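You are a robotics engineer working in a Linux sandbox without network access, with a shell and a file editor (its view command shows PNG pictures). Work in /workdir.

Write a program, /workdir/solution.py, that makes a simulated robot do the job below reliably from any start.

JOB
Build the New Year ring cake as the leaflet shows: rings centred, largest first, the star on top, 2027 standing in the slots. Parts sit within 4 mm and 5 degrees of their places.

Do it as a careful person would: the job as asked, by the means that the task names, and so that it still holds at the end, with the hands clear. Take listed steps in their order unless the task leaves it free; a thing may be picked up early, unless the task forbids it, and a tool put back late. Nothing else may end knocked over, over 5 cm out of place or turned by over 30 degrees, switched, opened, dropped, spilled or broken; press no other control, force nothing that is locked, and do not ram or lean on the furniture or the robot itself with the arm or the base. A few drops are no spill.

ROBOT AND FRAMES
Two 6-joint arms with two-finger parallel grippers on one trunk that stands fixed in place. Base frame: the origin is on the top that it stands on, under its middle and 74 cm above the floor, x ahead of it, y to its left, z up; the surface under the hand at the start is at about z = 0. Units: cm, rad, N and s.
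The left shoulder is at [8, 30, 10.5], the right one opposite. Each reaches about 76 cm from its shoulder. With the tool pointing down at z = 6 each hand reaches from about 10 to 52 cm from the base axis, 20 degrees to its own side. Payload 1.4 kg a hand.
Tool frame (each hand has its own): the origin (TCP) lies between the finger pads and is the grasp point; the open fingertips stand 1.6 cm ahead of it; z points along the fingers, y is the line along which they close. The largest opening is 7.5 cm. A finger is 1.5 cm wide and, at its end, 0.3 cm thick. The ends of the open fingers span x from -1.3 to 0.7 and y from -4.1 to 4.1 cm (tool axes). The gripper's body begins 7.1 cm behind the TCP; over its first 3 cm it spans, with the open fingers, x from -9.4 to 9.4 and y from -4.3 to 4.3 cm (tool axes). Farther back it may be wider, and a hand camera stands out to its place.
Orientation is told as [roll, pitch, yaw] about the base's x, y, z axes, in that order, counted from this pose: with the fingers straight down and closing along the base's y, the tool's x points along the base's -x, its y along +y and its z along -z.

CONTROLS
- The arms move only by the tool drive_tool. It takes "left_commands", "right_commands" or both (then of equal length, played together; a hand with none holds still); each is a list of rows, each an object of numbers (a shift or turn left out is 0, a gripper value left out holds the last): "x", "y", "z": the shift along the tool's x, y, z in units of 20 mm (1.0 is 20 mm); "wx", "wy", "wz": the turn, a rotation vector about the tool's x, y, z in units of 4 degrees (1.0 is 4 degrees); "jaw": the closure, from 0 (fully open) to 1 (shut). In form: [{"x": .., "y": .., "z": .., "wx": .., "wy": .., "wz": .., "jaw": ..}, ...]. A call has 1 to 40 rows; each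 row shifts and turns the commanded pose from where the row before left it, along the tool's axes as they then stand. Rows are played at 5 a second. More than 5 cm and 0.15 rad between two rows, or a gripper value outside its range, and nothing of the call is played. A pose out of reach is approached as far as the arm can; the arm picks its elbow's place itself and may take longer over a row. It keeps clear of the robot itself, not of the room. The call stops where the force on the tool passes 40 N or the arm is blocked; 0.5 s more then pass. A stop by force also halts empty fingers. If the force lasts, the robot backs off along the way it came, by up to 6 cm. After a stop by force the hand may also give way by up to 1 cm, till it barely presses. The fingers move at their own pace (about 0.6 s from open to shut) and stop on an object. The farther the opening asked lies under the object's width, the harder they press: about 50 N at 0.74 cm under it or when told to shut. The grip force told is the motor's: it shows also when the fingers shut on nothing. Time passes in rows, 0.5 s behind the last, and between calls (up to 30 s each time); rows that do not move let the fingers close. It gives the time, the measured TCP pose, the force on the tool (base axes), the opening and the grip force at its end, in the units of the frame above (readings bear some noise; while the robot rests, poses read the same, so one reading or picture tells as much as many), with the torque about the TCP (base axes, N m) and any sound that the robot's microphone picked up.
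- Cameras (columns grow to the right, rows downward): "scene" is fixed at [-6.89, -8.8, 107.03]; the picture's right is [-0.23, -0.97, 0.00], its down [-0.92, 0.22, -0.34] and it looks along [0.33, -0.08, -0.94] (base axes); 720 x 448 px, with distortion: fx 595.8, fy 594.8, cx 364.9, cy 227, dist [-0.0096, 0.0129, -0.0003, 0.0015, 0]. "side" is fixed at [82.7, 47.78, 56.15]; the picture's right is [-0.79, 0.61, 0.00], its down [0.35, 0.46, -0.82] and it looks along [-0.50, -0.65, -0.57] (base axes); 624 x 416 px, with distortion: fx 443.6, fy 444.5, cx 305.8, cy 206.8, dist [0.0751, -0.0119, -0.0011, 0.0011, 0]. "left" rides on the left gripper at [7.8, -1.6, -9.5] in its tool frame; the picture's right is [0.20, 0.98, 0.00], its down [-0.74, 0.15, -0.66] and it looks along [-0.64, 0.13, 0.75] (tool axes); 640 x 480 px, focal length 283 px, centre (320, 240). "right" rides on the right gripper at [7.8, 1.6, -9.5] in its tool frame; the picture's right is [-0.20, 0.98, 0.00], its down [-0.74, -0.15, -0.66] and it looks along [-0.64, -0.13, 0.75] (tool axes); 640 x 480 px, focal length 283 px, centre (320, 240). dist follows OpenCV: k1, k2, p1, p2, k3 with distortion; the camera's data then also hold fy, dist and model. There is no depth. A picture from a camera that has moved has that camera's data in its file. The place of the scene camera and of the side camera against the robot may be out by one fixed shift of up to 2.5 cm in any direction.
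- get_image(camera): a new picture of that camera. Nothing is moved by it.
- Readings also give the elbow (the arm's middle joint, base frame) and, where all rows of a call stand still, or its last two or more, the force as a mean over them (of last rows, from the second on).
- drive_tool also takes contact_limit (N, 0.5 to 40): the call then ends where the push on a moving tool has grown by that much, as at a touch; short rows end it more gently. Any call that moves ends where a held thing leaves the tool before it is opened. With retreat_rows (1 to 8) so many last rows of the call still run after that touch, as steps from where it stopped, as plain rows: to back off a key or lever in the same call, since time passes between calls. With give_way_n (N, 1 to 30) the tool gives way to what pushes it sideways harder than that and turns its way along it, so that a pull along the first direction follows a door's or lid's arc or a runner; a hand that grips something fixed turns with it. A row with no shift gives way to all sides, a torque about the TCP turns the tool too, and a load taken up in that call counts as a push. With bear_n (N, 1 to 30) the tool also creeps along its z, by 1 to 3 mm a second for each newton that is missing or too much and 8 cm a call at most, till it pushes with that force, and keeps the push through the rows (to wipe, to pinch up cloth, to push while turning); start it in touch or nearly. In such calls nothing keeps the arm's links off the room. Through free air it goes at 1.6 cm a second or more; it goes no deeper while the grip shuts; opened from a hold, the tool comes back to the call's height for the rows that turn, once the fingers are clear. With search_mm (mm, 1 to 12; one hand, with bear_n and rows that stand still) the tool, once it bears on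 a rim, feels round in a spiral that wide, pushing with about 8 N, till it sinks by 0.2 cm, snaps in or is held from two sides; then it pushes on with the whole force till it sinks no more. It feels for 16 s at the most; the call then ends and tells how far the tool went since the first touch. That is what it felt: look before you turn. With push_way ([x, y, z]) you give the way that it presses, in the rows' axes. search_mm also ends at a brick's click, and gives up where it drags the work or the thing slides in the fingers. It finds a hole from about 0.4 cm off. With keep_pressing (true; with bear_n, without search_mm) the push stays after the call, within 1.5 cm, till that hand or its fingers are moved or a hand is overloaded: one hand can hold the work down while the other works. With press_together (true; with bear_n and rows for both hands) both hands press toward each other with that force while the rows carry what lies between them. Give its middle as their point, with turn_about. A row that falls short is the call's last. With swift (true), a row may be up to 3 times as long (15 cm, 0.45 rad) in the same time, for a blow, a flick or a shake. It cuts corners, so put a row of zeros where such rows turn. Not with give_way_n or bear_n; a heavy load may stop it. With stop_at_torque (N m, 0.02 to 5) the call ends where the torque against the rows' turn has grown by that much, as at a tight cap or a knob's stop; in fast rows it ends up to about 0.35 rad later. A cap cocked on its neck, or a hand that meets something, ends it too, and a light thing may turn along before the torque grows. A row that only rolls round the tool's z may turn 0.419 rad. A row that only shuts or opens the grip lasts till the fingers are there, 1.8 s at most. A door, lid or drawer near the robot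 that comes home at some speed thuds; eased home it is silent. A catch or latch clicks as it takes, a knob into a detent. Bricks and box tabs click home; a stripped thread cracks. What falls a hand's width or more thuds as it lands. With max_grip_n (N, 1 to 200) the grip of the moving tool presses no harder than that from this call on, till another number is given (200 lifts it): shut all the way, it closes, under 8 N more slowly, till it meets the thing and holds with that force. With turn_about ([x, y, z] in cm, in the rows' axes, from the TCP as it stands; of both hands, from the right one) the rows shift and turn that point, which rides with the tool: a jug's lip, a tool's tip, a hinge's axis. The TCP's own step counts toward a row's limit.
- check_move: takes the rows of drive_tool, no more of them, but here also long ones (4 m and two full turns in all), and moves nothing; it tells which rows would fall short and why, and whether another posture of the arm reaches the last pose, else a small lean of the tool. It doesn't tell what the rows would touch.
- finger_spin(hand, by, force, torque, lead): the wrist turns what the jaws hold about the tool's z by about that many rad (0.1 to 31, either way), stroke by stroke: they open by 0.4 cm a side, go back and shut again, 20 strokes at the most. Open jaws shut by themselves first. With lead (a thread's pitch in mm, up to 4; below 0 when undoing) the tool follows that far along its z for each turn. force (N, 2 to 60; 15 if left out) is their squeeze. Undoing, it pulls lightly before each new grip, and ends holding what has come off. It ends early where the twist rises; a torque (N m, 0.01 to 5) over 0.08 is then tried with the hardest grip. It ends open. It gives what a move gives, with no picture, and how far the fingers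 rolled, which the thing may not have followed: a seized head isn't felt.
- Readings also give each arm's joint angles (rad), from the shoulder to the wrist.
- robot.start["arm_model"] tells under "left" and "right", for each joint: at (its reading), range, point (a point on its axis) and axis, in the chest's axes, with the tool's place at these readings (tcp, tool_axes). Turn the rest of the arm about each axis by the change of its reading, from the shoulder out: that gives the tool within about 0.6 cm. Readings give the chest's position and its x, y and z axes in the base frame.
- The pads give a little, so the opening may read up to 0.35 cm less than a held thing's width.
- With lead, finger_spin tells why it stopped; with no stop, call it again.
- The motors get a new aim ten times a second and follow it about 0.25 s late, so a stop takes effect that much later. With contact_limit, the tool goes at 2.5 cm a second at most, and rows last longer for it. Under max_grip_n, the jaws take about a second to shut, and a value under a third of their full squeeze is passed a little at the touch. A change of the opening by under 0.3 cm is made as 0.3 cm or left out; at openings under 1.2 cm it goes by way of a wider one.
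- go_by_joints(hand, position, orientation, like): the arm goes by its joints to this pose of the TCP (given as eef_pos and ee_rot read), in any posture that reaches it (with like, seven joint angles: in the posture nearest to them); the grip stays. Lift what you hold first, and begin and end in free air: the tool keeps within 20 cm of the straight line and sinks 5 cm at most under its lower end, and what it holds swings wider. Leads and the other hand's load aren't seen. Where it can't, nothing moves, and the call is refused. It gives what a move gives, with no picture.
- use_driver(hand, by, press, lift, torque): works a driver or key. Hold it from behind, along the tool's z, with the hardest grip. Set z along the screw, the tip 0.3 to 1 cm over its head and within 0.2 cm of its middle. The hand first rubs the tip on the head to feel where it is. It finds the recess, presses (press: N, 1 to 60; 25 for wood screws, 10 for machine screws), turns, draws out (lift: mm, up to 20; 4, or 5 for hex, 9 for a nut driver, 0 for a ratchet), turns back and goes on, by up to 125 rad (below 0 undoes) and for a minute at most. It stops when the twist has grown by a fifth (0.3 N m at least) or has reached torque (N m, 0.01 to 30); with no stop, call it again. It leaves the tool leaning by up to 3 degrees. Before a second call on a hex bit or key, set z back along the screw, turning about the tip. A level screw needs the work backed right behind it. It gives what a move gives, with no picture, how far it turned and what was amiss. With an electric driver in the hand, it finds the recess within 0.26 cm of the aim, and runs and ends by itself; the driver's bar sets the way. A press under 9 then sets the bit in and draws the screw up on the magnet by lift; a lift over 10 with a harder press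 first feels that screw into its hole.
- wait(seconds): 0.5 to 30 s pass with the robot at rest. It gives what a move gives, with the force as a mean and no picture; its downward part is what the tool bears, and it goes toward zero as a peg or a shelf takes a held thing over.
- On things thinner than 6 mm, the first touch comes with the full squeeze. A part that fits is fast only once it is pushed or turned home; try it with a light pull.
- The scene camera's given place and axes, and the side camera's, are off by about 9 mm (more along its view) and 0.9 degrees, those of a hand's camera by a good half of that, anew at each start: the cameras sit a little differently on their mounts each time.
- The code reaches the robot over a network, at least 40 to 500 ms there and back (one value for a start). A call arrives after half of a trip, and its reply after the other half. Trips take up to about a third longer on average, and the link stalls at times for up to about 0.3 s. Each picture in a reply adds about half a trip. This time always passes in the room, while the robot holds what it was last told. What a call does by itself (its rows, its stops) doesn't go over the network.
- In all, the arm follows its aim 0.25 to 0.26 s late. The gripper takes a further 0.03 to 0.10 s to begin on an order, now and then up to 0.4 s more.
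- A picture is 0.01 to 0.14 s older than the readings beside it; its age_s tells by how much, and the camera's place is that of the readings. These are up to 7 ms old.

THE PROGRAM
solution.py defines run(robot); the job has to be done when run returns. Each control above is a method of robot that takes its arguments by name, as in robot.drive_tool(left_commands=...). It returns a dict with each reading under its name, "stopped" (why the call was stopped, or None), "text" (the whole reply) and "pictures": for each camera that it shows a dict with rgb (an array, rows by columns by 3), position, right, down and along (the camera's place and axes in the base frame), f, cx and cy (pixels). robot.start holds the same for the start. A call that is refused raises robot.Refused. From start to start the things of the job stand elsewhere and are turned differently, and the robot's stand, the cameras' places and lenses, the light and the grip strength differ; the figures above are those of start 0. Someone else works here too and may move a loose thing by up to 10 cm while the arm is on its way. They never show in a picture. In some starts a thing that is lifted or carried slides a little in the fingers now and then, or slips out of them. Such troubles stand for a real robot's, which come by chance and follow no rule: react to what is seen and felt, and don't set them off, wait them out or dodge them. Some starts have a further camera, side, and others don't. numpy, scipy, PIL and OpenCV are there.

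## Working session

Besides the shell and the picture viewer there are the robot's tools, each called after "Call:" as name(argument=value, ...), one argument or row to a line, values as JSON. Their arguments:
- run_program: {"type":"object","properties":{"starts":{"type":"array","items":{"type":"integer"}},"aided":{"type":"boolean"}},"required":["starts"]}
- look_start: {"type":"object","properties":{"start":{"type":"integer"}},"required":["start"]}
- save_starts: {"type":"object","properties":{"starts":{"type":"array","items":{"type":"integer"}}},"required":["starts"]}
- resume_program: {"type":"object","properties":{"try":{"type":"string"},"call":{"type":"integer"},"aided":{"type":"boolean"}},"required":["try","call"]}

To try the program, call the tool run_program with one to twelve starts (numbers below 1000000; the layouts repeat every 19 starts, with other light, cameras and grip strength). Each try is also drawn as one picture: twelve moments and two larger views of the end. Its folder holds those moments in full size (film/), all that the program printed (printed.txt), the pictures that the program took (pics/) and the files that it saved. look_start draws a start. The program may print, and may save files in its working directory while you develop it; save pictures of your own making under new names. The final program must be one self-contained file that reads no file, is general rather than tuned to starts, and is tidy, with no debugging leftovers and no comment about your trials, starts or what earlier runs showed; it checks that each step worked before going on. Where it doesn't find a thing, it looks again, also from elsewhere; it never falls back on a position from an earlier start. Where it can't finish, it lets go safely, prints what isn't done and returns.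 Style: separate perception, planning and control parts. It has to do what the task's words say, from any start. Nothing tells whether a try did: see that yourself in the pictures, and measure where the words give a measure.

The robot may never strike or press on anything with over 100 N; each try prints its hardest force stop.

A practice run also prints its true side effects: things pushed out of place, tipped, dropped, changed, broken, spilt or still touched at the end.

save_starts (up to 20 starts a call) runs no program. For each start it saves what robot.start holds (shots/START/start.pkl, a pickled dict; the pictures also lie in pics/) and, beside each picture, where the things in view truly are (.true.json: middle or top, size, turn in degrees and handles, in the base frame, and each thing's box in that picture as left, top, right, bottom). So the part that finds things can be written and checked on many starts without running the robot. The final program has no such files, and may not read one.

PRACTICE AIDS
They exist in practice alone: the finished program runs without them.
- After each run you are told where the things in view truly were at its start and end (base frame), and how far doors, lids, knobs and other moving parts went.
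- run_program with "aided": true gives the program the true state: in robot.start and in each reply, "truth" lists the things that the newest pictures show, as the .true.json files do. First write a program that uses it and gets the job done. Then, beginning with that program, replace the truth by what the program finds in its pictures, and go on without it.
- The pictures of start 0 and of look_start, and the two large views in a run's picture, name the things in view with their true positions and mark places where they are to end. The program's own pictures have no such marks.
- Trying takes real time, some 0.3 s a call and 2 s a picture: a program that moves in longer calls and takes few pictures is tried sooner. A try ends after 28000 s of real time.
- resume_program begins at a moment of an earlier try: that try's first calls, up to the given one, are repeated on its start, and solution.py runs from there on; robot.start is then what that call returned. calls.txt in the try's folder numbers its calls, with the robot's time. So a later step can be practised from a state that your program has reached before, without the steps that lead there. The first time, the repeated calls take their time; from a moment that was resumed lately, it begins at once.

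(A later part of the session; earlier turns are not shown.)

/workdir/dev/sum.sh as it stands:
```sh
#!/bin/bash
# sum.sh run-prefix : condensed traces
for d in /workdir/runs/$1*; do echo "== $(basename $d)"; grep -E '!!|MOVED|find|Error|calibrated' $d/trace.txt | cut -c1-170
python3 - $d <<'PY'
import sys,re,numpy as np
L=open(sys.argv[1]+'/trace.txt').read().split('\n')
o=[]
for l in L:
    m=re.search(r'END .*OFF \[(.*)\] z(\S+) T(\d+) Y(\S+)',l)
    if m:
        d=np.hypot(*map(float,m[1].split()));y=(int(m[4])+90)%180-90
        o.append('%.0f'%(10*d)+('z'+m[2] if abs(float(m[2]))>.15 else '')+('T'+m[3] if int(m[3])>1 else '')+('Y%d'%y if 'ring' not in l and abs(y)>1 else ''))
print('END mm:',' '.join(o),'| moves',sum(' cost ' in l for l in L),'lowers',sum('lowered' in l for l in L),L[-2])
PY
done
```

Call:
run_program(
  starts=[9,7,110,113],
  aided=true,
)

```text
start 9: the program ran to its end; ended at 1093 s after 607 calls; force stops 0; side effects: none; picture: runs/031_start9/film.png
truly, at the start (base frame, cm): slate cake board middle [42.9, -21.2, 1.0], turned -93.0 degrees; almond ring middle [29.4, 13.5, 1.1], turned -91.0 degrees; almond ring middle [52.7, -56.5, 1.1], turned -83.0 degrees; almond ring middle [45.6, 1.8, 1.1], turned -91.0 degrees; almond ring middle [37.8, -45.9, 1.1], turned -83.0 degrees; almond ring middle [34.2, -61.1, 1.1], turned -83.0 degrees; almond ring middle [48.7, 16.6, 1.1], turned -91.0 degrees; almond ring middle [29.4, 13.5, 1.1], turned -91.0 degrees; almond ring middle [52.7, -56.5, 1.1], turned -83.0 degrees; almond ring middle [45.6, 1.8, 1.1], turned -91.0 degrees; almond ring middle [37.8, -45.9, 1.1], turned -83.0 degrees; chocolate star topper middle [25.5, -1.4, 3.9], turned -91.0 degrees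; chocolate figure two middle [22.2, -19.1, 3.7], turned -104.0 degrees; chocolate figure zero middle [19.3, -30.8, 3.7], turned -104.0 degrees; chocolate figure two middle [20.7, -24.9, 3.7], turned -104.0 degrees; chocolate figure seven middle [23.6, -13.3, 3.7], turned -104.0 degrees
truly, at the end (base frame, cm): slate cake board middle [42.9, -21.2, 1.0], turned -93.0 degrees; almond ring middle [45.2, -21.3, 1.9], turned -113.0 degrees; almond ring middle [45.3, -21.2, 3.3], turned -53.0 degrees; almond ring middle [45.4, -21.3, 4.7], turned -120.0 degrees; almond ring middle [45.4, -21.2, 6.1], turned -41.0 degrees; almond ring middle [46.4, -21.9, 7.5], turned -24.0 degrees; almond ring middle [45.5, -21.2, 8.9], turned -76.0 degrees; almond ring middle [45.4, -21.3, 10.3], turned -118.0 degrees; almond ring middle [45.2, -21.2, 11.7], turned -82.0 degrees; almond ring middle [45.5, -21.2, 13.1], turned -108.0 degrees; almond ring middle [45.4, -21.3, 14.5], turned -56.0 degrees; chocolate star topper middle [45.4, -21.3, 17.6], turned -93.0 degrees; chocolate figure two middle [32.6, -23.2, 4.1], turned -92.0 degrees; chocolate figure zero middle [32.8, -18.1, 4.1], turned 89.0 degrees; chocolate figure two middle [33.0, -13.1, 4.1], turned -92.0 degrees; chocolate figure seven middle [32.3, -28.2, 4.1], turned -92.0 degrees
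the right arm was stopped: stopped in row 8 (right hand): the held thing left the tool; the commanded pose is now the measured one
the fingers did not close well on the 8.8 cm ring

start 7: the program ran to its end; ended at 1440 s after 759 calls; force stops 0; side effects: none; picture: runs/031_start7/film.png
truly, at the start (base frame, cm): slate cake board middle [41.9, -20.5, 1.0], turned -91.0 degrees; almond ring middle [29.4, 13.1, 1.1], turned -92.0 degrees; almond ring middle [55.5, -54.5, 1.1], turned -89.0 degrees; almond ring middle [45.3, 1.0, 1.1], turned -92.0 degrees; almond ring middle [41.7, -42.3, 1.1], turned -89.0 degrees; almond ring middle [36.5, -57.1, 1.1], turned -89.0 degrees; almond ring middle [48.8, 15.7, 1.1], turned -92.0 degrees; almond ring middle [29.4, 13.1, 1.1], turned -92.0 degrees; almond ring middle [55.5, -54.5, 1.1], turned -89.0 degrees; almond ring middle [45.3, 1.0, 1.1], turned -92.0 degrees; almond ring middle [41.7, -42.3, 1.1], turned -89.0 degrees; chocolate star topper middle [25.2, -1.8, 3.9], turned -92.0 degrees; chocolate figure two middle [18.8, -19.7, 3.7], turned -76.0 degrees; chocolate figure zero middle [21.7, -31.4, 3.7], turned -76.0 degrees; chocolate figure two middle [20.2, -25.6, 3.7], turned -76.0 degrees; chocolate figure seven middle [17.3, -14.0, 3.7], turned -76.0 degrees
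truly, at the end (base frame, cm): slate cake board middle [41.9, -20.5, 1.0], turned -91.0 degrees; almond ring middle [44.4, -20.6, 1.9], turned -155.0 degrees; almond ring middle [44.4, -20.6, 3.3], turned -32.0 degrees; almond ring middle [44.2, -20.3, 4.7], turned -121.0 degrees; almond ring middle [44.4, -20.6, 6.1], turned -58.0 degrees; almond ring middle [44.3, -20.6, 7.5], turned -31.0 degrees; almond ring middle [44.4, -20.7, 8.9], turned -95.0 degrees; almond ring middle [44.6, -21.0, 10.3], turned -138.0 degrees; almond ring middle [44.4, -20.5, 11.7], turned -65.0 degrees; almond ring middle [44.3, -20.5, 13.1], turned -107.0 degrees; almond ring middle [44.4, -20.5, 14.5], turned -60.0 degrees; chocolate star topper middle [44.4, -20.4, 17.6], turned -91.0 degrees; chocolate figure two middle [31.8, -13.0, 4.1], turned -90.0 degrees; chocolate figure zero middle [31.7, -18.0, 4.1], turned 90.0 degrees; chocolate figure two middle [31.7, -22.9, 4.1], turned -91.0 degrees; chocolate figure seven middle [31.6, -28.0, 4.1], turned -90.0 degrees
the fingers did not close well on the 14.8 cm ring
a figure 2 is not where it was

start 110: the program ran to its end; ended at 137 s after 40 calls; force stops 0; side effects: none; picture: runs/031_start110/film.png
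truly, at the start (base frame, cm): slate cake board middle [36.5, -26.0, 1.0], turned -90.0 degrees; almond ring middle [24.3, 8.5, 1.1], turned -92.0 degrees; almond ring middle [31.6, -62.2, 1.1], turned -91.0 degrees; almond ring middle [40.2, -3.7, 1.1], turned -92.0 degrees; almond ring middle [18.4, -49.3, 1.1], turned -91.0 degrees; almond ring middle [12.6, -63.9, 1.1], turned -91.0 degrees; almond ring middle [43.7, 11.0, 1.1], turned -92.0 degrees; almond ring middle [24.3, 8.5, 1.1], turned -92.0 degrees; almond ring middle [31.6, -62.2, 1.1], turned -91.0 degrees; almond ring middle [40.2, -3.7, 1.1], turned -92.0 degrees; almond ring middle [18.4, -49.3, 1.1], turned -91.0 degrees; chocolate star topper middle [20.0, -6.4, 3.9], turned -92.0 degrees; chocolate figure two middle [15.9, -22.8, 3.7], turned -87.0 degrees; chocolate figure zero middle [16.5, -34.8, 3.7], turned -87.0 degrees; chocolate figure two middle [16.2, -28.8, 3.7], turned -87.0 degrees; chocolate figure seven middle [15.7, -16.9, 3.7], turned -87.0 degrees
truly, at the end (base frame, cm): slate cake board middle [36.5, -26.0, 1.0], turned -90.0 degrees; almond ring middle [24.3, 8.5, 1.1], turned -92.0 degrees; almond ring middle [31.6, -62.2, 1.1], turned -91.0 degrees; almond ring middle [40.2, -3.7, 1.1], turned -92.0 degrees; almond ring middle [18.4, -49.3, 1.1], turned -91.0 degrees; almond ring middle [12.6, -63.9, 1.1], turned -91.0 degrees; almond ring middle [43.7, 11.0, 1.1], turned -92.0 degrees; almond ring middle [24.3, 8.5, 1.1], turned -92.0 degrees; almond ring middle [31.6, -62.2, 1.1], turned -91.0 degrees; almond ring middle [40.2, -3.7, 1.1], turned -92.0 degrees; almond ring middle [18.4, -49.3, 1.1], turned -91.0 degrees; chocolate star topper middle [20.0, -6.4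, 3.9], turned -92.0 degrees; chocolate figure two middle [15.9, -22.8, 3.7], turned -87.0 degrees; chocolate figure zero middle [16.5, -34.8, 3.7], turned -87.0 degrees; chocolate figure two middle [16.2, -28.8, 3.7], turned -87.0 degrees; chocolate figure seven middle [15.7, -16.9, 3.7], turned -87.0 degrees
                                ^^^^^^^^^^^^^^^^^^^^^^^^^^^^
           ~~~~~~~~~~~~^^
Refused: it found no way there; nothing moved

start 113: the program did not end by itself; ended at 2700 s after 837 calls; force stops 0; side effects: none; picture: runs/031_start113/film.png
truly, at the start (base frame, cm): slate cake board middle [43.2, -20.8, 1.0], turned -90.0 degrees; almond ring middle [30.2, 12.5, 1.1], turned -90.0 degrees; almond ring middle [52.2, -58.6, 1.1], turned -93.0 degrees; almond ring middle [46.5, 1.0, 1.1], turned -90.0 degrees; almond ring middle [39.5, -45.3, 1.1], turned -93.0 degrees; almond ring middle [33.1, -59.6, 1.1], turned -93.0 degrees; almond ring middle [49.5, 15.8, 1.1], turned -90.0 degrees; almond ring middle [30.2, 12.5, 1.1], turned -90.0 degrees; almond ring middle [52.2, -58.6, 1.1], turned -93.0 degrees; almond ring middle [46.5, 1.0, 1.1], turned -90.0 degrees; almond ring middle [39.5, -45.3, 1.1], turned -93.0 degrees; chocolate star topper middle [26.5, -2.5, 3.9], turned -90.0 degrees; chocolate figure two middle [21.7, -20.3, 3.7], turned -67.0 degrees; chocolate figure zero middle [26.3, -31.4, 3.7], turned -67.0 degrees; chocolate figure two middle [24.0, -25.8, 3.7], turned -67.0 degrees; chocolate figure seven middle [19.4, -14.8, 3.7], turned -67.0 degrees
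truly, at the end (base frame, cm): slate cake board middle [43.2, -20.8, 1.0], turned -90.0 degrees; almond ring middle [45.7, -20.9, 1.9], turned -118.0 degrees; almond ring middle [45.8, -20.7, 3.3], turned -34.0 degrees; almond ring middle [45.7, -20.9, 4.7], turned -120.0 degrees; almond ring middle [53.5, -35.9, 1.7], turned 175.0 degrees; almond ring middle [45.9, -21.1, 5.8], turned -32.0 degrees; almond ring middle [49.5, 15.8, 1.1], turned -90.0 degrees; almond ring middle [30.2, 12.5, 1.1], turned -90.0 degrees; almond ring middle [52.2, -58.6, 1.1], turned -93.0 degrees; almond ring middle [46.5, 1.0, 1.1], turned -90.0 degrees; almond ring middle [39.5, -45.3, 1.1], turned -93.0 degrees; chocolate star topper middle [26.5, -2.5, 3.9], turned -90.0 degrees; chocolate figure two middle [21.7, -20.3, 3.7], turned -67.0 degrees; chocolate figure zero middle [26.3, -31.4, 3.7], turned -67.0 degrees; chocolate figure two middle [24.0, -25.8, 3.7], turned -67.0 degrees; chocolate figure seven middle [19.4, -14.8, 3.7], turned -67.0 degrees
the 11.2 cm ring is not where it was
the 11.2 cm ring is nowhere to be seen
the 11.2 cm ring is nowhere to be seen
the 11.2 cm ring is nowhere to be seen
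the 11.2 cm ring is nowhere to be seen
the 11.2 cm ring is nowhere to be seen
the 11.2 cm ring is nowhere to be seen
the 11.2 cm ring is nowhere to be seen
the 11.2 cm ring is nowhere to be seen
the 11.2 cm ring is nowhere to be seen
the 11.2 cm ring is nowhere to be seen
the 11.2 cm ring is nowhere to be seen
the 11.2 cm ring is nowhere to be seen
the 11.2 cm ring is nowhere to be seen
the 11.2 cm ring is nowhere to be seen
```

```bash
cd /workdir; dev/sum.sh 031
```

```text
== 031_start110
  50 calibrated right 9 [-1.79  1.28] [-0.73 -0.2   0.57 -3.32  0.99 -4.96]
    self.find(part, [(camera, view)])
  File "solution.py", line 2261, in find
END mm: 375z-0.8 369z-2.2 223z-3.6 311z-5.0 462z-6.4 373z-7.8 375z-9.2 369z-10.6 223z-12.0 311z-13.4 273z-13.8Y-2 112z-0.4Y3 149z-0.4Y3 118z-0.4Y3 197z-0.4Y3 | moves 0 lowers 0  137 cpu 49
== 031_start113
  50 calibrated right 9 [3.5 0.4] [ 0.05 -0.14  2.42  3.44 -1.58 -3.84]
 406    ** MOVED almond ring13.6 [45.6, -20.5, 4.7] -118.0 -> [45.7, -20.9, 4.7] -119.0 tilt 0
 406    ** MOVED almond ring12.4 [45.8, -20.8, 6.1] -48.0 -> [53.5, -35.9, 1.7] 175.0 tilt 3
 418 !! the 11.2 cm ring is not where it was
 574 !! the 11.2 cm ring is nowhere to be seen
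 732 !! the 11.2 cm ring is nowhere to be seen
 889 !! the 11.2 cm ring is nowhere to be seen
1044 !! the 11.2 cm ring is nowhere to be seen
1200 !! the 11.2 cm ring is nowhere to be seen
1355 !! the 11.2 cm ring is nowhere to be seen
1515 !! the 11.2 cm ring is nowhere to be seen
1674 !! the 11.2 cm ring is nowhere to be seen
1832 !! the 11.2 cm ring is nowhere to be seen
1986 !! the 11.2 cm ring is nowhere to be seen
2142 !! the 11.2 cm ring is nowhere to be seen
2303 !! the 11.2 cm ring is nowhere to be seen
2464 !! the 11.2 cm ring is nowhere to be seen
2625 !! the 11.2 cm ring is nowhere to be seen
END mm:  | moves 6 lowers 12 2675     #343 recognise
== 031_start7
  55 calibrated right 9 [ 0.74 -0.36] [-0.48  0.38  0.68 -0.44 -0.72 -2.27]
 252 !! the fingers did not close well on the 14.8 cm ring
 529 calibrated left 9 [ 0.96 -0.83] [ 1.05 -0.11  0.64  1.44  1.07  1.8 ]
1238 !! a figure 2 is not where it was
END mm: 1 1 3 1 1 2 5 0 1 0 1 2 2 1 2 | moves 23 lowers 44 1440 cpu 148
== 031_start9
  53 calibrated right 9 [ 0.94 -0.83] [-0.87  0.08  1.92  0.81 -2.67 -2.91]
 163 !! the right arm was stopped: stopped in row 8 (right hand): the held thing left the tool; the commanded pose is now the measured one
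 235    ** MOVED almond ring8.8 [29.5, 13.4, 1.1] -91.0 -> [30.2, 13.1, 1.1] -92.0 tilt 0
 236    ** MOVED almond ring8.8 [30.2, 13.1, 1.1] -92.0 -> [30.9, 13.6, 1.1] -103.0 tilt 0
 548 calibrated left 9 [ 0.35 -1.68] [ 1.1   0.15 -0.55  2.15 -0.65  4.64]
 678    ** MOVED almond ring11.2 [45.3, -21.3, 7.5] -12.0 -> [46.4, -21.9, 7.5] -24.0 tilt 0
 701 !! the fingers did not close well on the 8.8 cm ring
END mm: 2 2 0 1 12 2 0 2 2 0 0 1 1Y2 1 0 | moves 18 lowers 34 1093 cpu 119
```

```bash
cd /workdir; awk '$1>=355 && $1<=470' runs/031_start113/trace.txt | cut -c1-190; echo; awk '$1>=625 && $1<=705' runs/031_start9/trace.txt | cut -c1-190; grep -A12 Traceback runs/031_start110/trace.txt | grep -v '\^' | cut -c1-120; grep look_at runs/031_start110/trace.txt | tail -4
```

```text
 359     #58 held 0.81 1.32/3 [-0.02 -0.08  0.1   0.01  0.01  0.02  0.87] err [ 0.27  0.77 -0.05] T1/0 OFF [-0.7 -1.5] z0.0 T0 Y42
 359         seat [-0.05  0.14  0.17] board 0.81/54
 362     #59 held 0.90 1.32/2 [-0.01 -0.08  0.07 -0.02  0.01  0.02  0.87] err [0.37 0.74 0.04] T0/1 OFF [-0.1  0.1] z-0.1 T1 Y42
 362         seat [-0.01  0.13  0.26] board 0.77/60
 363     lowered to 0.03 [6.6 2.1 1.4]
 368     #60 rest 0.5  0.88/188 step [-0.06  0.09 -0.14] err [0.04 0.14 0.12] T0/0 OFF [0.  0.1] z0.0 T0 Y42
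 368         judged [ 0.05  0.1  -0.17] board 0.86/74
 368 the 11.2 cm ring right cost 0.9 width 1.5 pitch -0.1 [ 34.76 -58.99   0.4 ] -> [ 47.24 -20.12   6.8 ]
 373     #61 rest 1.5  0.92/190 step [-0.01 -0.23  0.13] err [-0.22 -0.19  0.13] T0/0 
 377     #62 rest 0.4  0.93/174 step [0.07 0.23 0.02] err [-0.15  0.04  0.15] T0/0 
 381     lowered to -0.24 [ 0.8 -1.8  3.2]
 384     #63 held 0.91 1.29/3 [ 0.13 -0.02  0.11  0.01 -0.    0.02  0.92] err [-0.33 -0.34 -0.09] T0/1 
 390     #64 held 0.90 1.16/4 [ 0.02 -0.    0.09 -0.03  0.05  0.    0.85] err [-0.51 -0.47  0.61] T54/53 
 397     #65 held 0.84 1.16/4 [ 0.    0.01 -0.03 -0.02  0.05  0.02  0.84] err [ 0.18 -0.41  0.62] T50/51 OFF [-2.4  2.9] z-1.0 T51 Y63
 397         seat [0. 0. 0.] board 0.87/20
 402     #66 held 0.86 1.16/5 [ 0.01  0.   -0.06 -0.    0.    0.01  0.84] err [ 0.5  -0.64 -0.06] T0/0 OFF [-1.2  1.4] z0.0 T0 Y56
 402         seat [-0.07 -0.11  0.12] board 1.00/54
 406    ** MOVED almond ring13.6 [45.6, -20.5, 4.7] -118.0 -> [45.7, -20.9, 4.7] -119.0 tilt 0
 406    ** MOVED almond ring12.4 [45.8, -20.8, 6.1] -48.0 -> [53.5, -35.9, 1.7] 175.0 tilt 3
 408     #67 held 0.71 1.16/4 [ 0.02  0.03  0.1  -0.05 -0.02  0.02  0.84] err [ 0.47 -0.69  0.07] T2/3 OFF [-0.1  0. ] z-0.3 T3 Y57
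 408         seat [-0.01 -0.02  0.25] board 0.74/42
 411     #68 held 0.72 1.16/4 [ 0.03  0.03  0.11 -0.05 -0.02  0.02  0.84] err [ 0.49 -0.65  0.02] T2/3 OFF [-0.2  0. ] z-0.4 T3 Y57
 411         seat [ 0.01 -0.04  0.24] board 0.74/43
 414     #69 held 0.74 1.16/5 [ 0.03  0.02  0.12 -0.05 -0.02  0.02  0.84] err [ 0.46 -0.64  0.07] T2/3 OFF [-0.1  0. ] z-0.6 T3 Y57
 414         seat [-0.05 -0.03  0.24] board 0.72/41
 414     lowered to -0.05 [-3.1 -0.5 -3.7]
 418     #70 rest 0.5  0.50/70 step [-0.38 -1.8   0.1 ] err [-0.71 -1.56  2.04] T0/7 OFF [ 0.2 -0.3] z-2.4 T7 Y58
 418 !! the 11.2 cm ring is not where it was
 418 look_at [ 47.1  -20.17   7.04] 0
 422 look_at [ 47.1  -20.17   7.04] 1
 426     #72 recognise
 426 look_at [ 47.1  -20.17   7.04] 2
 433     #73 recognise
 441 look_at [ 54.8 -36.    0.4] 0
 447 look_at [ 54.8 -36.    0.4] 1
 451     #76 recognise
 451 look_at [ 54.8 -36.    0.4] 2
 461     #77 recognise

 627     #91 rest 1.5  0.90/179 step [1.02 0.41 0.99] err [0.36 0.39 0.53] T1/0 
 635     #92 rest 0.4  0.84/153 step [ 0.18 -0.25  0.1 ] err [0.53 0.13 0.62] T1/0 
 640     lowered to -0.06 [11.5 12.2  3.5]
 643     #93 held 0.80 1.35/4 [ 0.21 -0.07  0.07  0.01 -0.02  0.01  0.88] err [ 1.02 -0.14  0.62] T2/0 
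 649     #94 held 0.89 1.33/3 [ 0.22 -0.06  0.06  0.05 -0.    0.    0.88] err [ 0.85 -0.11  1.16] T34/35 
 655     #95 held 0.79 1.33/3 [ 0.2  -0.05  0.08  0.05  0.    0.01  0.87] err [ 0.38 -0.87  0.32] T36/37 OFF [-1.5   2.43] z0.4 T37 Y8
 655         seat [0. 0. 0.] board 0.72/13
 660     #96 held 0.79 1.33/3 [ 0.15 -0.05  0.06  0.   -0.01  0.02  0.87] err [ 0.2  -0.66 -0.2 ] T0/1 OFF [-0.8   1.13] z0.0 T1 Y11
 660         seat [ 0.05 -0.13  0.  ] board 1.00/47
 667     #97 held 0.78 1.33/3 [ 0.15 -0.05  0.06 -0.01 -0.01  0.02  0.87] err [ 0.18 -0.55 -0.11] T0/0 OFF [0.   0.03] z0.0 T0 Y11
 667         seat [0.03 0.   0.02] board 0.98/43
 671     #98 held 0.84 1.33/3 [ 0.15 -0.05  0.06 -0.01 -0.01  0.02  0.87] err [ 0.21 -0.57 -0.12] T1/1 OFF [0.2  0.03] z0.1 T1 Y11
 671         seat [ 0.03 -0.02  0.01] board 1.00/44
 675     #99 held 0.85 1.33/3 [ 0.15 -0.06  0.06 -0.01 -0.02  0.01  0.87] err [ 0.21 -0.56 -0.08] T0/0 OFF [0.   0.03] z0.1 T0 Y11
 675         seat [ 0.06 -0.03  0.06] board 1.00/43
 677     lowered to -0.10 [4.7 0.1 3.9]
 678    ** MOVED almond ring11.2 [45.3, -21.3, 7.5] -12.0 -> [46.4, -21.9, 7.5] -24.0 tilt 0
 681     #100 rest 0.5  0.74/147 step [ 0.17 -0.09 -0.17] err [ 0.08 -0.24 -0.11] T0/0 OFF [0.1  0.13] z0.0 T0 Y17
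 681         judged [ 0.08  0.09 -0.16] board 0.96/46
 681 the 8.8 cm ring right cost 0.4 width 1.5 pitch -0.2 [29.6  12.61  0.4 ] -> [ 45.74 -21.98   9.6 ]
 686     #101 rest 1.5  0.90/155 step [1.83 0.64 0.7 ] err [0.35 0.49 0.7 ] T1/0 
 689     #102 rest 0.4  0.89/143 step [ 0.15 -0.18  0.01] err [0.51 0.3  0.71] T1/0 
 693     lowered to 1.01 [ 5.4 11.9  0.9]
 701 !! the fingers did not close well on the 8.8 cm ring
 701 the 8.8 cm ring right cost 0.4 width 1.5 pitch -0.2 [31.58 13.06  1.11] -> [ 45.74 -21.98   9.6 ]
 705     #103 rest 1.5  0.89/162 step [ 0.05  0.   -0.02] err [0.46 0.12 0.68] T0/0 
 136 Traceback (most recent call last):
  File "solution.py", line 2479, in run
    try: b.build(); b.scout.park()
  File "solution.py", line 2316, in build
    self.scout.survey()
  File "solution.py", line 2234, in survey
    self.find(part, [(camera, view)])
  File "solution.py", line 2261, in find
    while len(eyes) < 3 and (view := self.look_at(spot, eyes)) is not None:
 109 look_at [ 29.6 -58.8   0.4] 2
 124 look_at [ 16.  -28.4   0.4] 0
    while len(eyes) < 3 and (view := self.look_at(spot, eyes)) is not None:
  File "solution.py", line 2279, in look_at
```

```bash
cd /workdir; ls; ls src dev; wc -l src/*; cat dev/build.sh; cat dev/h.py
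```

```text
__pycache__
dev
pics
runs
shots
solution.py
src
start0
v
dev:
a1.py
a10.py
a2.py
a3.py
a4.py
a5.py
a6.py
a7.py
a8.py
a9.py
arm0.py
b1.py
b10.py
b11.py
b12.py
b13.py
b14.py
b15.py
b16.py
b17.py
b18.py
b2.py
b3.py
b4.py
b5.py
b6.py
b7.py
b8.py
b9.py
build.sh
c1.py
c2.py
c3.py
c4.py
cal1.pkl
crop.py
ed.py
exp1.py
exp2.py
exp3.py
exp4.py
finger.pkl
g1.py
g2.py
g3.py
g4.py
h.py
h_truth.py
kin.py
lib.py
mont.py
r1.py
r2.py
r3.py
r4.py
r5.py
r6.py
s1.py
s16.pkl
s2.py
s3.py
s4.py
s5.py
show.py
sum.sh
t1.py
t10.py
t11.py
t12.py
t13.py
t14.py
t2.py
t3.py
t4.py
t5.py
t6.py
t7.py
t8.py
t9.py
t_common.py
trace.txt
v1.py
vis0.py
w1.py
w2.py
w3.py
w4.py
w5.py
w6.py
w7.py

src:
10_geometry.py
20_arm_model.py
30_parts.py
40_view.py
42_board.py
44_ring.py
46_solid.py
48_parts_seen.py
60_plan.py
70_arm.py
75_handling.py
80_builder.py
   127 src/10_geometry.py
   163 src/20_arm_model.py
   212 src/30_parts.py
   298 src/40_view.py
   131 src/42_board.py
    92 src/44_ring.py
   141 src/46_solid.py
   202 src/48_parts_seen.py
   362 src/60_plan.py
   191 src/70_arm.py
   255 src/75_handling.py
   192 src/80_builder.py
  2366 total
#!/bin/bash
# build.sh [extra.py]
cd /workdir; cat src/[0-9]*.py > dev/lib.py; cat dev/lib.py $@ > solution.py; python3 -m py_compile solution.py
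# ---- dev harness: logging
import pickle, builtins, traceback, time as _time
np.set_printoptions(precision=2, suppress=True, linewidth=190)
_f = open('trace.txt', 'w')
LOG = []; LAST = {}; TRUTH = {}; CUR = {}
def tr(*a): builtins.print('%4.0f' % LAST.get('time', 0), *a, file=_f, flush=True)
def print(*a): tr('!!', *a); builtins.print(*a)
def _key(t):
    return t['name'] + ('%.1f' % max(t['size']) if 'ring' in t['name'] else '')
def _merge(tt):
    twos = [t for t in tt if 'two' in t['name']]
    new = {_key(t): t for t in tt if 'two' not in t['name']}
    if 'two0' not in TRUTH:
        new.update({'two%d' % i: t for i, t in enumerate(twos)})
    else:
        ks = [k for k in ('two0', 'two1') if k in TRUTH]
        best = min(itertools.permutations(('two0', 'two1'), len(twos)), key=lambda p: sum(length(np.subtract(TRUTH[k]['centre'], t['centre'])) if k in TRUTH else 5 for k, t in zip(p, twos)))
        new.update(dict(zip(best, twos)))
    for k, t in new.items():
        if k in TRUTH and k != CUR.get('key') and (length(np.subtract(TRUTH[k]['centre'], t['centre'])) > .25 or abs(TRUTH[k]['tilt'] - t['tilt']) > 4):
            tr('   ** MOVED', k, TRUTH[k]['centre'], TRUTH[k]['yaw'], '->', t['centre'], t['yaw'], 'tilt', t['tilt'])
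        TRUTH[k] = t
def key_of(p):
    if isinstance(p, Ring): return 'almond ring%.1f' % (2 * p.radius)
    if isinstance(p, Star): return 'chocolate star topper'
    if p.digit != '2': return 'chocolate figure ' + {'0': 'zero', '7': 'seven'}[p.digit]
    at = CUR.get('at') if CUR.get('part') is p else None
    at = p.pose if at is None else at
    return min(('two0', 'two1'), key=lambda k: length(TRUTH[k]['centre'] - apply(at, p.centre)) if k in TRUTH and at is not None else 99)
def _pair(table): CUR['at'] = None
def true_board():
    B = TRUTH['slate cake board']; return upright(*B['centre'][:2], 0, np.radians(B['yaw'] + 90))
def true_of(p):
    return TRUTH.get(key_of(p)) if TRUTH else None
def err(p, pose):
    t = true_of(p)
    CUR['at'] = pose if CUR.get('part') is p else CUR.get('at'); t = true_of(p)
    if isinstance(p, Figure) and p.digit == '2' and TRUTH: t = min((TRUTH[k] for k in ('two0', 'two1') if k in TRUTH), key=lambda t: length(t['centre'] - apply(pose, p.centre)))
    if not t: return ''
    c = apply(CUR['table'].board @ inverse(true_board()), t['centre'])
    mid = {Ring: .7, Star: 3.45, Figure: 2.9}[type(p)]
    return 'err %s T%d/%d' % (apply(pose, mid * UP) - c, np.degrees(tilt_of(pose)), t['tilt'])
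def off(p):
    t = true_of(p)
    if not t: return ''
    g = p.goal(true_board()); return 'OFF %s z%.1f T%d Y%d' % ((t['centre'] - origin(g))[:2], t['foot_top_z'][0] - g[2, 3], t['tilt'], t['yaw'] - TRUTH['slate cake board']['yaw'])
_note = Arm.note
def note(self, reply):
    _note(self, reply); LAST.update(reply)
    if reply.get('truth'): _merge(reply['truth'])
Arm.note = note
_picture = Arm.picture
def picture(self):
    reply = self.robot.get_image(camera=self.side); pic = reply['pictures'][self.side]
    if reply.get('truth'): _merge(reply['truth'])
    p = CUR.get('part'); table = CUR['table']
    LOG.append(dict(tag=CUR.get('tag'), side=self.side, pic=dict(pic, rgb=cv2.imencode('.png', pic['rgb'], [cv2.IMWRITE_PNG_COMPRESSION, 1])[1]), q=self.readings, cam=self.calibration.camera(self.readings), tool=self.tool, opening=self.opening, truth=dict(TRUTH), time=LAST['time'],
                    part=table.parts.index(p) if p else None, poses=[q.pose for q in table.parts], board=table.board))
    return pic
Arm.picture = picture
def wrap_method(cls, name, after=None, before=None):
    f = getattr(cls, name)
    def g(self, *a, **k):
        old = CUR.get('tag'); CUR['tag'] = name
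        if before: before(self, *a, **k)
        try: r = f(self, *a, **k)
        finally: CUR['tag'] = old
        if after: after(self, r, *a, **k)
        return r
    setattr(cls, name, g)
_measure_resting = measure_resting
def measure_resting(view, part, guess, doubt, tilt=0.02):
    f = _measure_resting(view, part, guess, doubt, tilt)
    if CUR.get('tag') == 'examine': CUR.setdefault('fits', []).append('%s %.2f/%d' % (part.name[-4:], f.share, f.count)); return f
    tr('    #%d rest %.1f  %.2f/%d' % (len(LOG) - 1, doubt, f.share, f.count), 'step', origin(f.pose) - origin(guess), err(part, f.pose), off(part) if CUR.get('done') else '')
    return f
measure_resting_dev = measure_resting
_update = Held.update
def update(self, view, tool, may_jump=True):
    before = self.values.copy(); s = _update(self, view, tool, may_jump); a = CUR['arm']
    LOG[-1].update(held=before, after=self.values.copy(), planned=self.planned, pinch=self.pinch)
    tr('    #%d held %.2f' % (len(LOG) - 1, s), '%.2f/%.0f' % (a.opening, LAST[a.side + '_grip_force']), self.values[:7], err(self.part, tool @ self.shape(self.values)), off(self.part) if length(origin(tool)[:2] - origin(CUR['h'].goal)[:2]) < 10 else '')
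    return s
Held.update = update
def _start(self):
    CUR['at'] = None; CUR.update(part=self.part, key=key_of(self.part) if TRUTH else None, arm=self.arm, h=self, done=False); g = self.plan.grasp
    tr(self.part.name, self.arm.side, 'cost %.1f width %.1f pitch %.1f' % (self.plan.cost, self.grip.width, np.arctan2(g[2, 0], -g[2, 2])), origin(self.part.pose), '->', origin(self.goal))
wrap_method(Handling, 'run', before=_start)
wrap_method(Handling, 'let_go', before=lambda self: CUR.update(done=True))
wrap_method(Handling, 'track')
wrap_method(Arm, 'lower', after=lambda self, r, tool, *a: tr('    lowered to %.2f' % (self.tool[2, 3] - tool[2, 3]), np.array(LAST[self.side + '_ft_force'])))
for _c in (SolidHandling, RingHandling): wrap_method(_c, 'find_seat', after=lambda self, r, v, s: tr('        seat', r if r is None else origin(r) - origin(s), CUR.pop('b', '')))
wrap_method(Handling, 'sight', after=lambda self, r, d: tr('        judged', origin(self.part.pose) - origin(self.part.goal(self.table.board)), CUR.pop('b', '')) if CUR['done'] else 0)
_measure_board = measure_board
def measure_board(*a):
    f = _measure_board(*a); CUR['b'] = 'board %.2f/%d' % (f.share, f.count); return f
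wrap_method(Arm, 'calibrate', after=lambda self, r, t: tr('calibrated', self.side, len(self.calibration.sightings), self.calibration.values[:2], np.degrees(self.calibration.values[2:8])))
_evidence = evidence
def evidence(v, p, pose):
    r = _evidence(v, p, pose); CUR.setdefault('ev', []).append('%s:%d' % (p.name.split()[-1], r.sum())); return r
_recognise = recognise
def recognise(*a):
    r = _recognise(*a); fits = CUR.pop('fits', [])
    CUR['lost'] = [p for p in CUR['table'].parts if p.lost]; tr('    #%d recognise' % (len(LOG) - 1), *CUR.pop('ev', []))
    return r
wrap_method(Scout, 'examine', after=lambda *a: [tr('      found', p.name, origin(p.pose), 'Y%d' % np.degrees(yaw_of(p.pose)), err(p, p.pose)) for p in CUR['lost'] if not p.lost])
wrap_method(Scout, 'look_at', before=lambda self, t, b: tr('look_at', t, len(b)))
_fixed_view = fixed_view
def fixed_view(pic, c):
    v = _fixed_view(pic, c); LOG.append(dict(tag='scene', pic=dict(pic, rgb=cv2.imencode('.png', pic['rgb'])[1]), truth=dict(TRUTH), cam=v.pose)); return v
def run(robot):
    b = Builder(robot); CUR['table'] = b.table; _merge(robot.start.get('truth', [])); t0 = _time.process_time()
    try: b.build(); b.scout.park()
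    except Exception: tr(traceback.format_exc()); builtins.print(traceback.format_exc()[-300:])
    finally:
        CUR['key'] = None
        if TRUTH:
            b.arms[0].note(robot.wait(seconds=.5))
            _pair(b.table)
            for p in b.table.parts: tr('END', p.name, off(p))
        tr('cpu %.0f' % (_time.process_time() - t0))
        pickle.dump(dict(log=LOG, cal={a.side: (a.calibration.seen_mount, a.calibration.values) for a in b.arms}), open('log.pkl', 'wb'))
```

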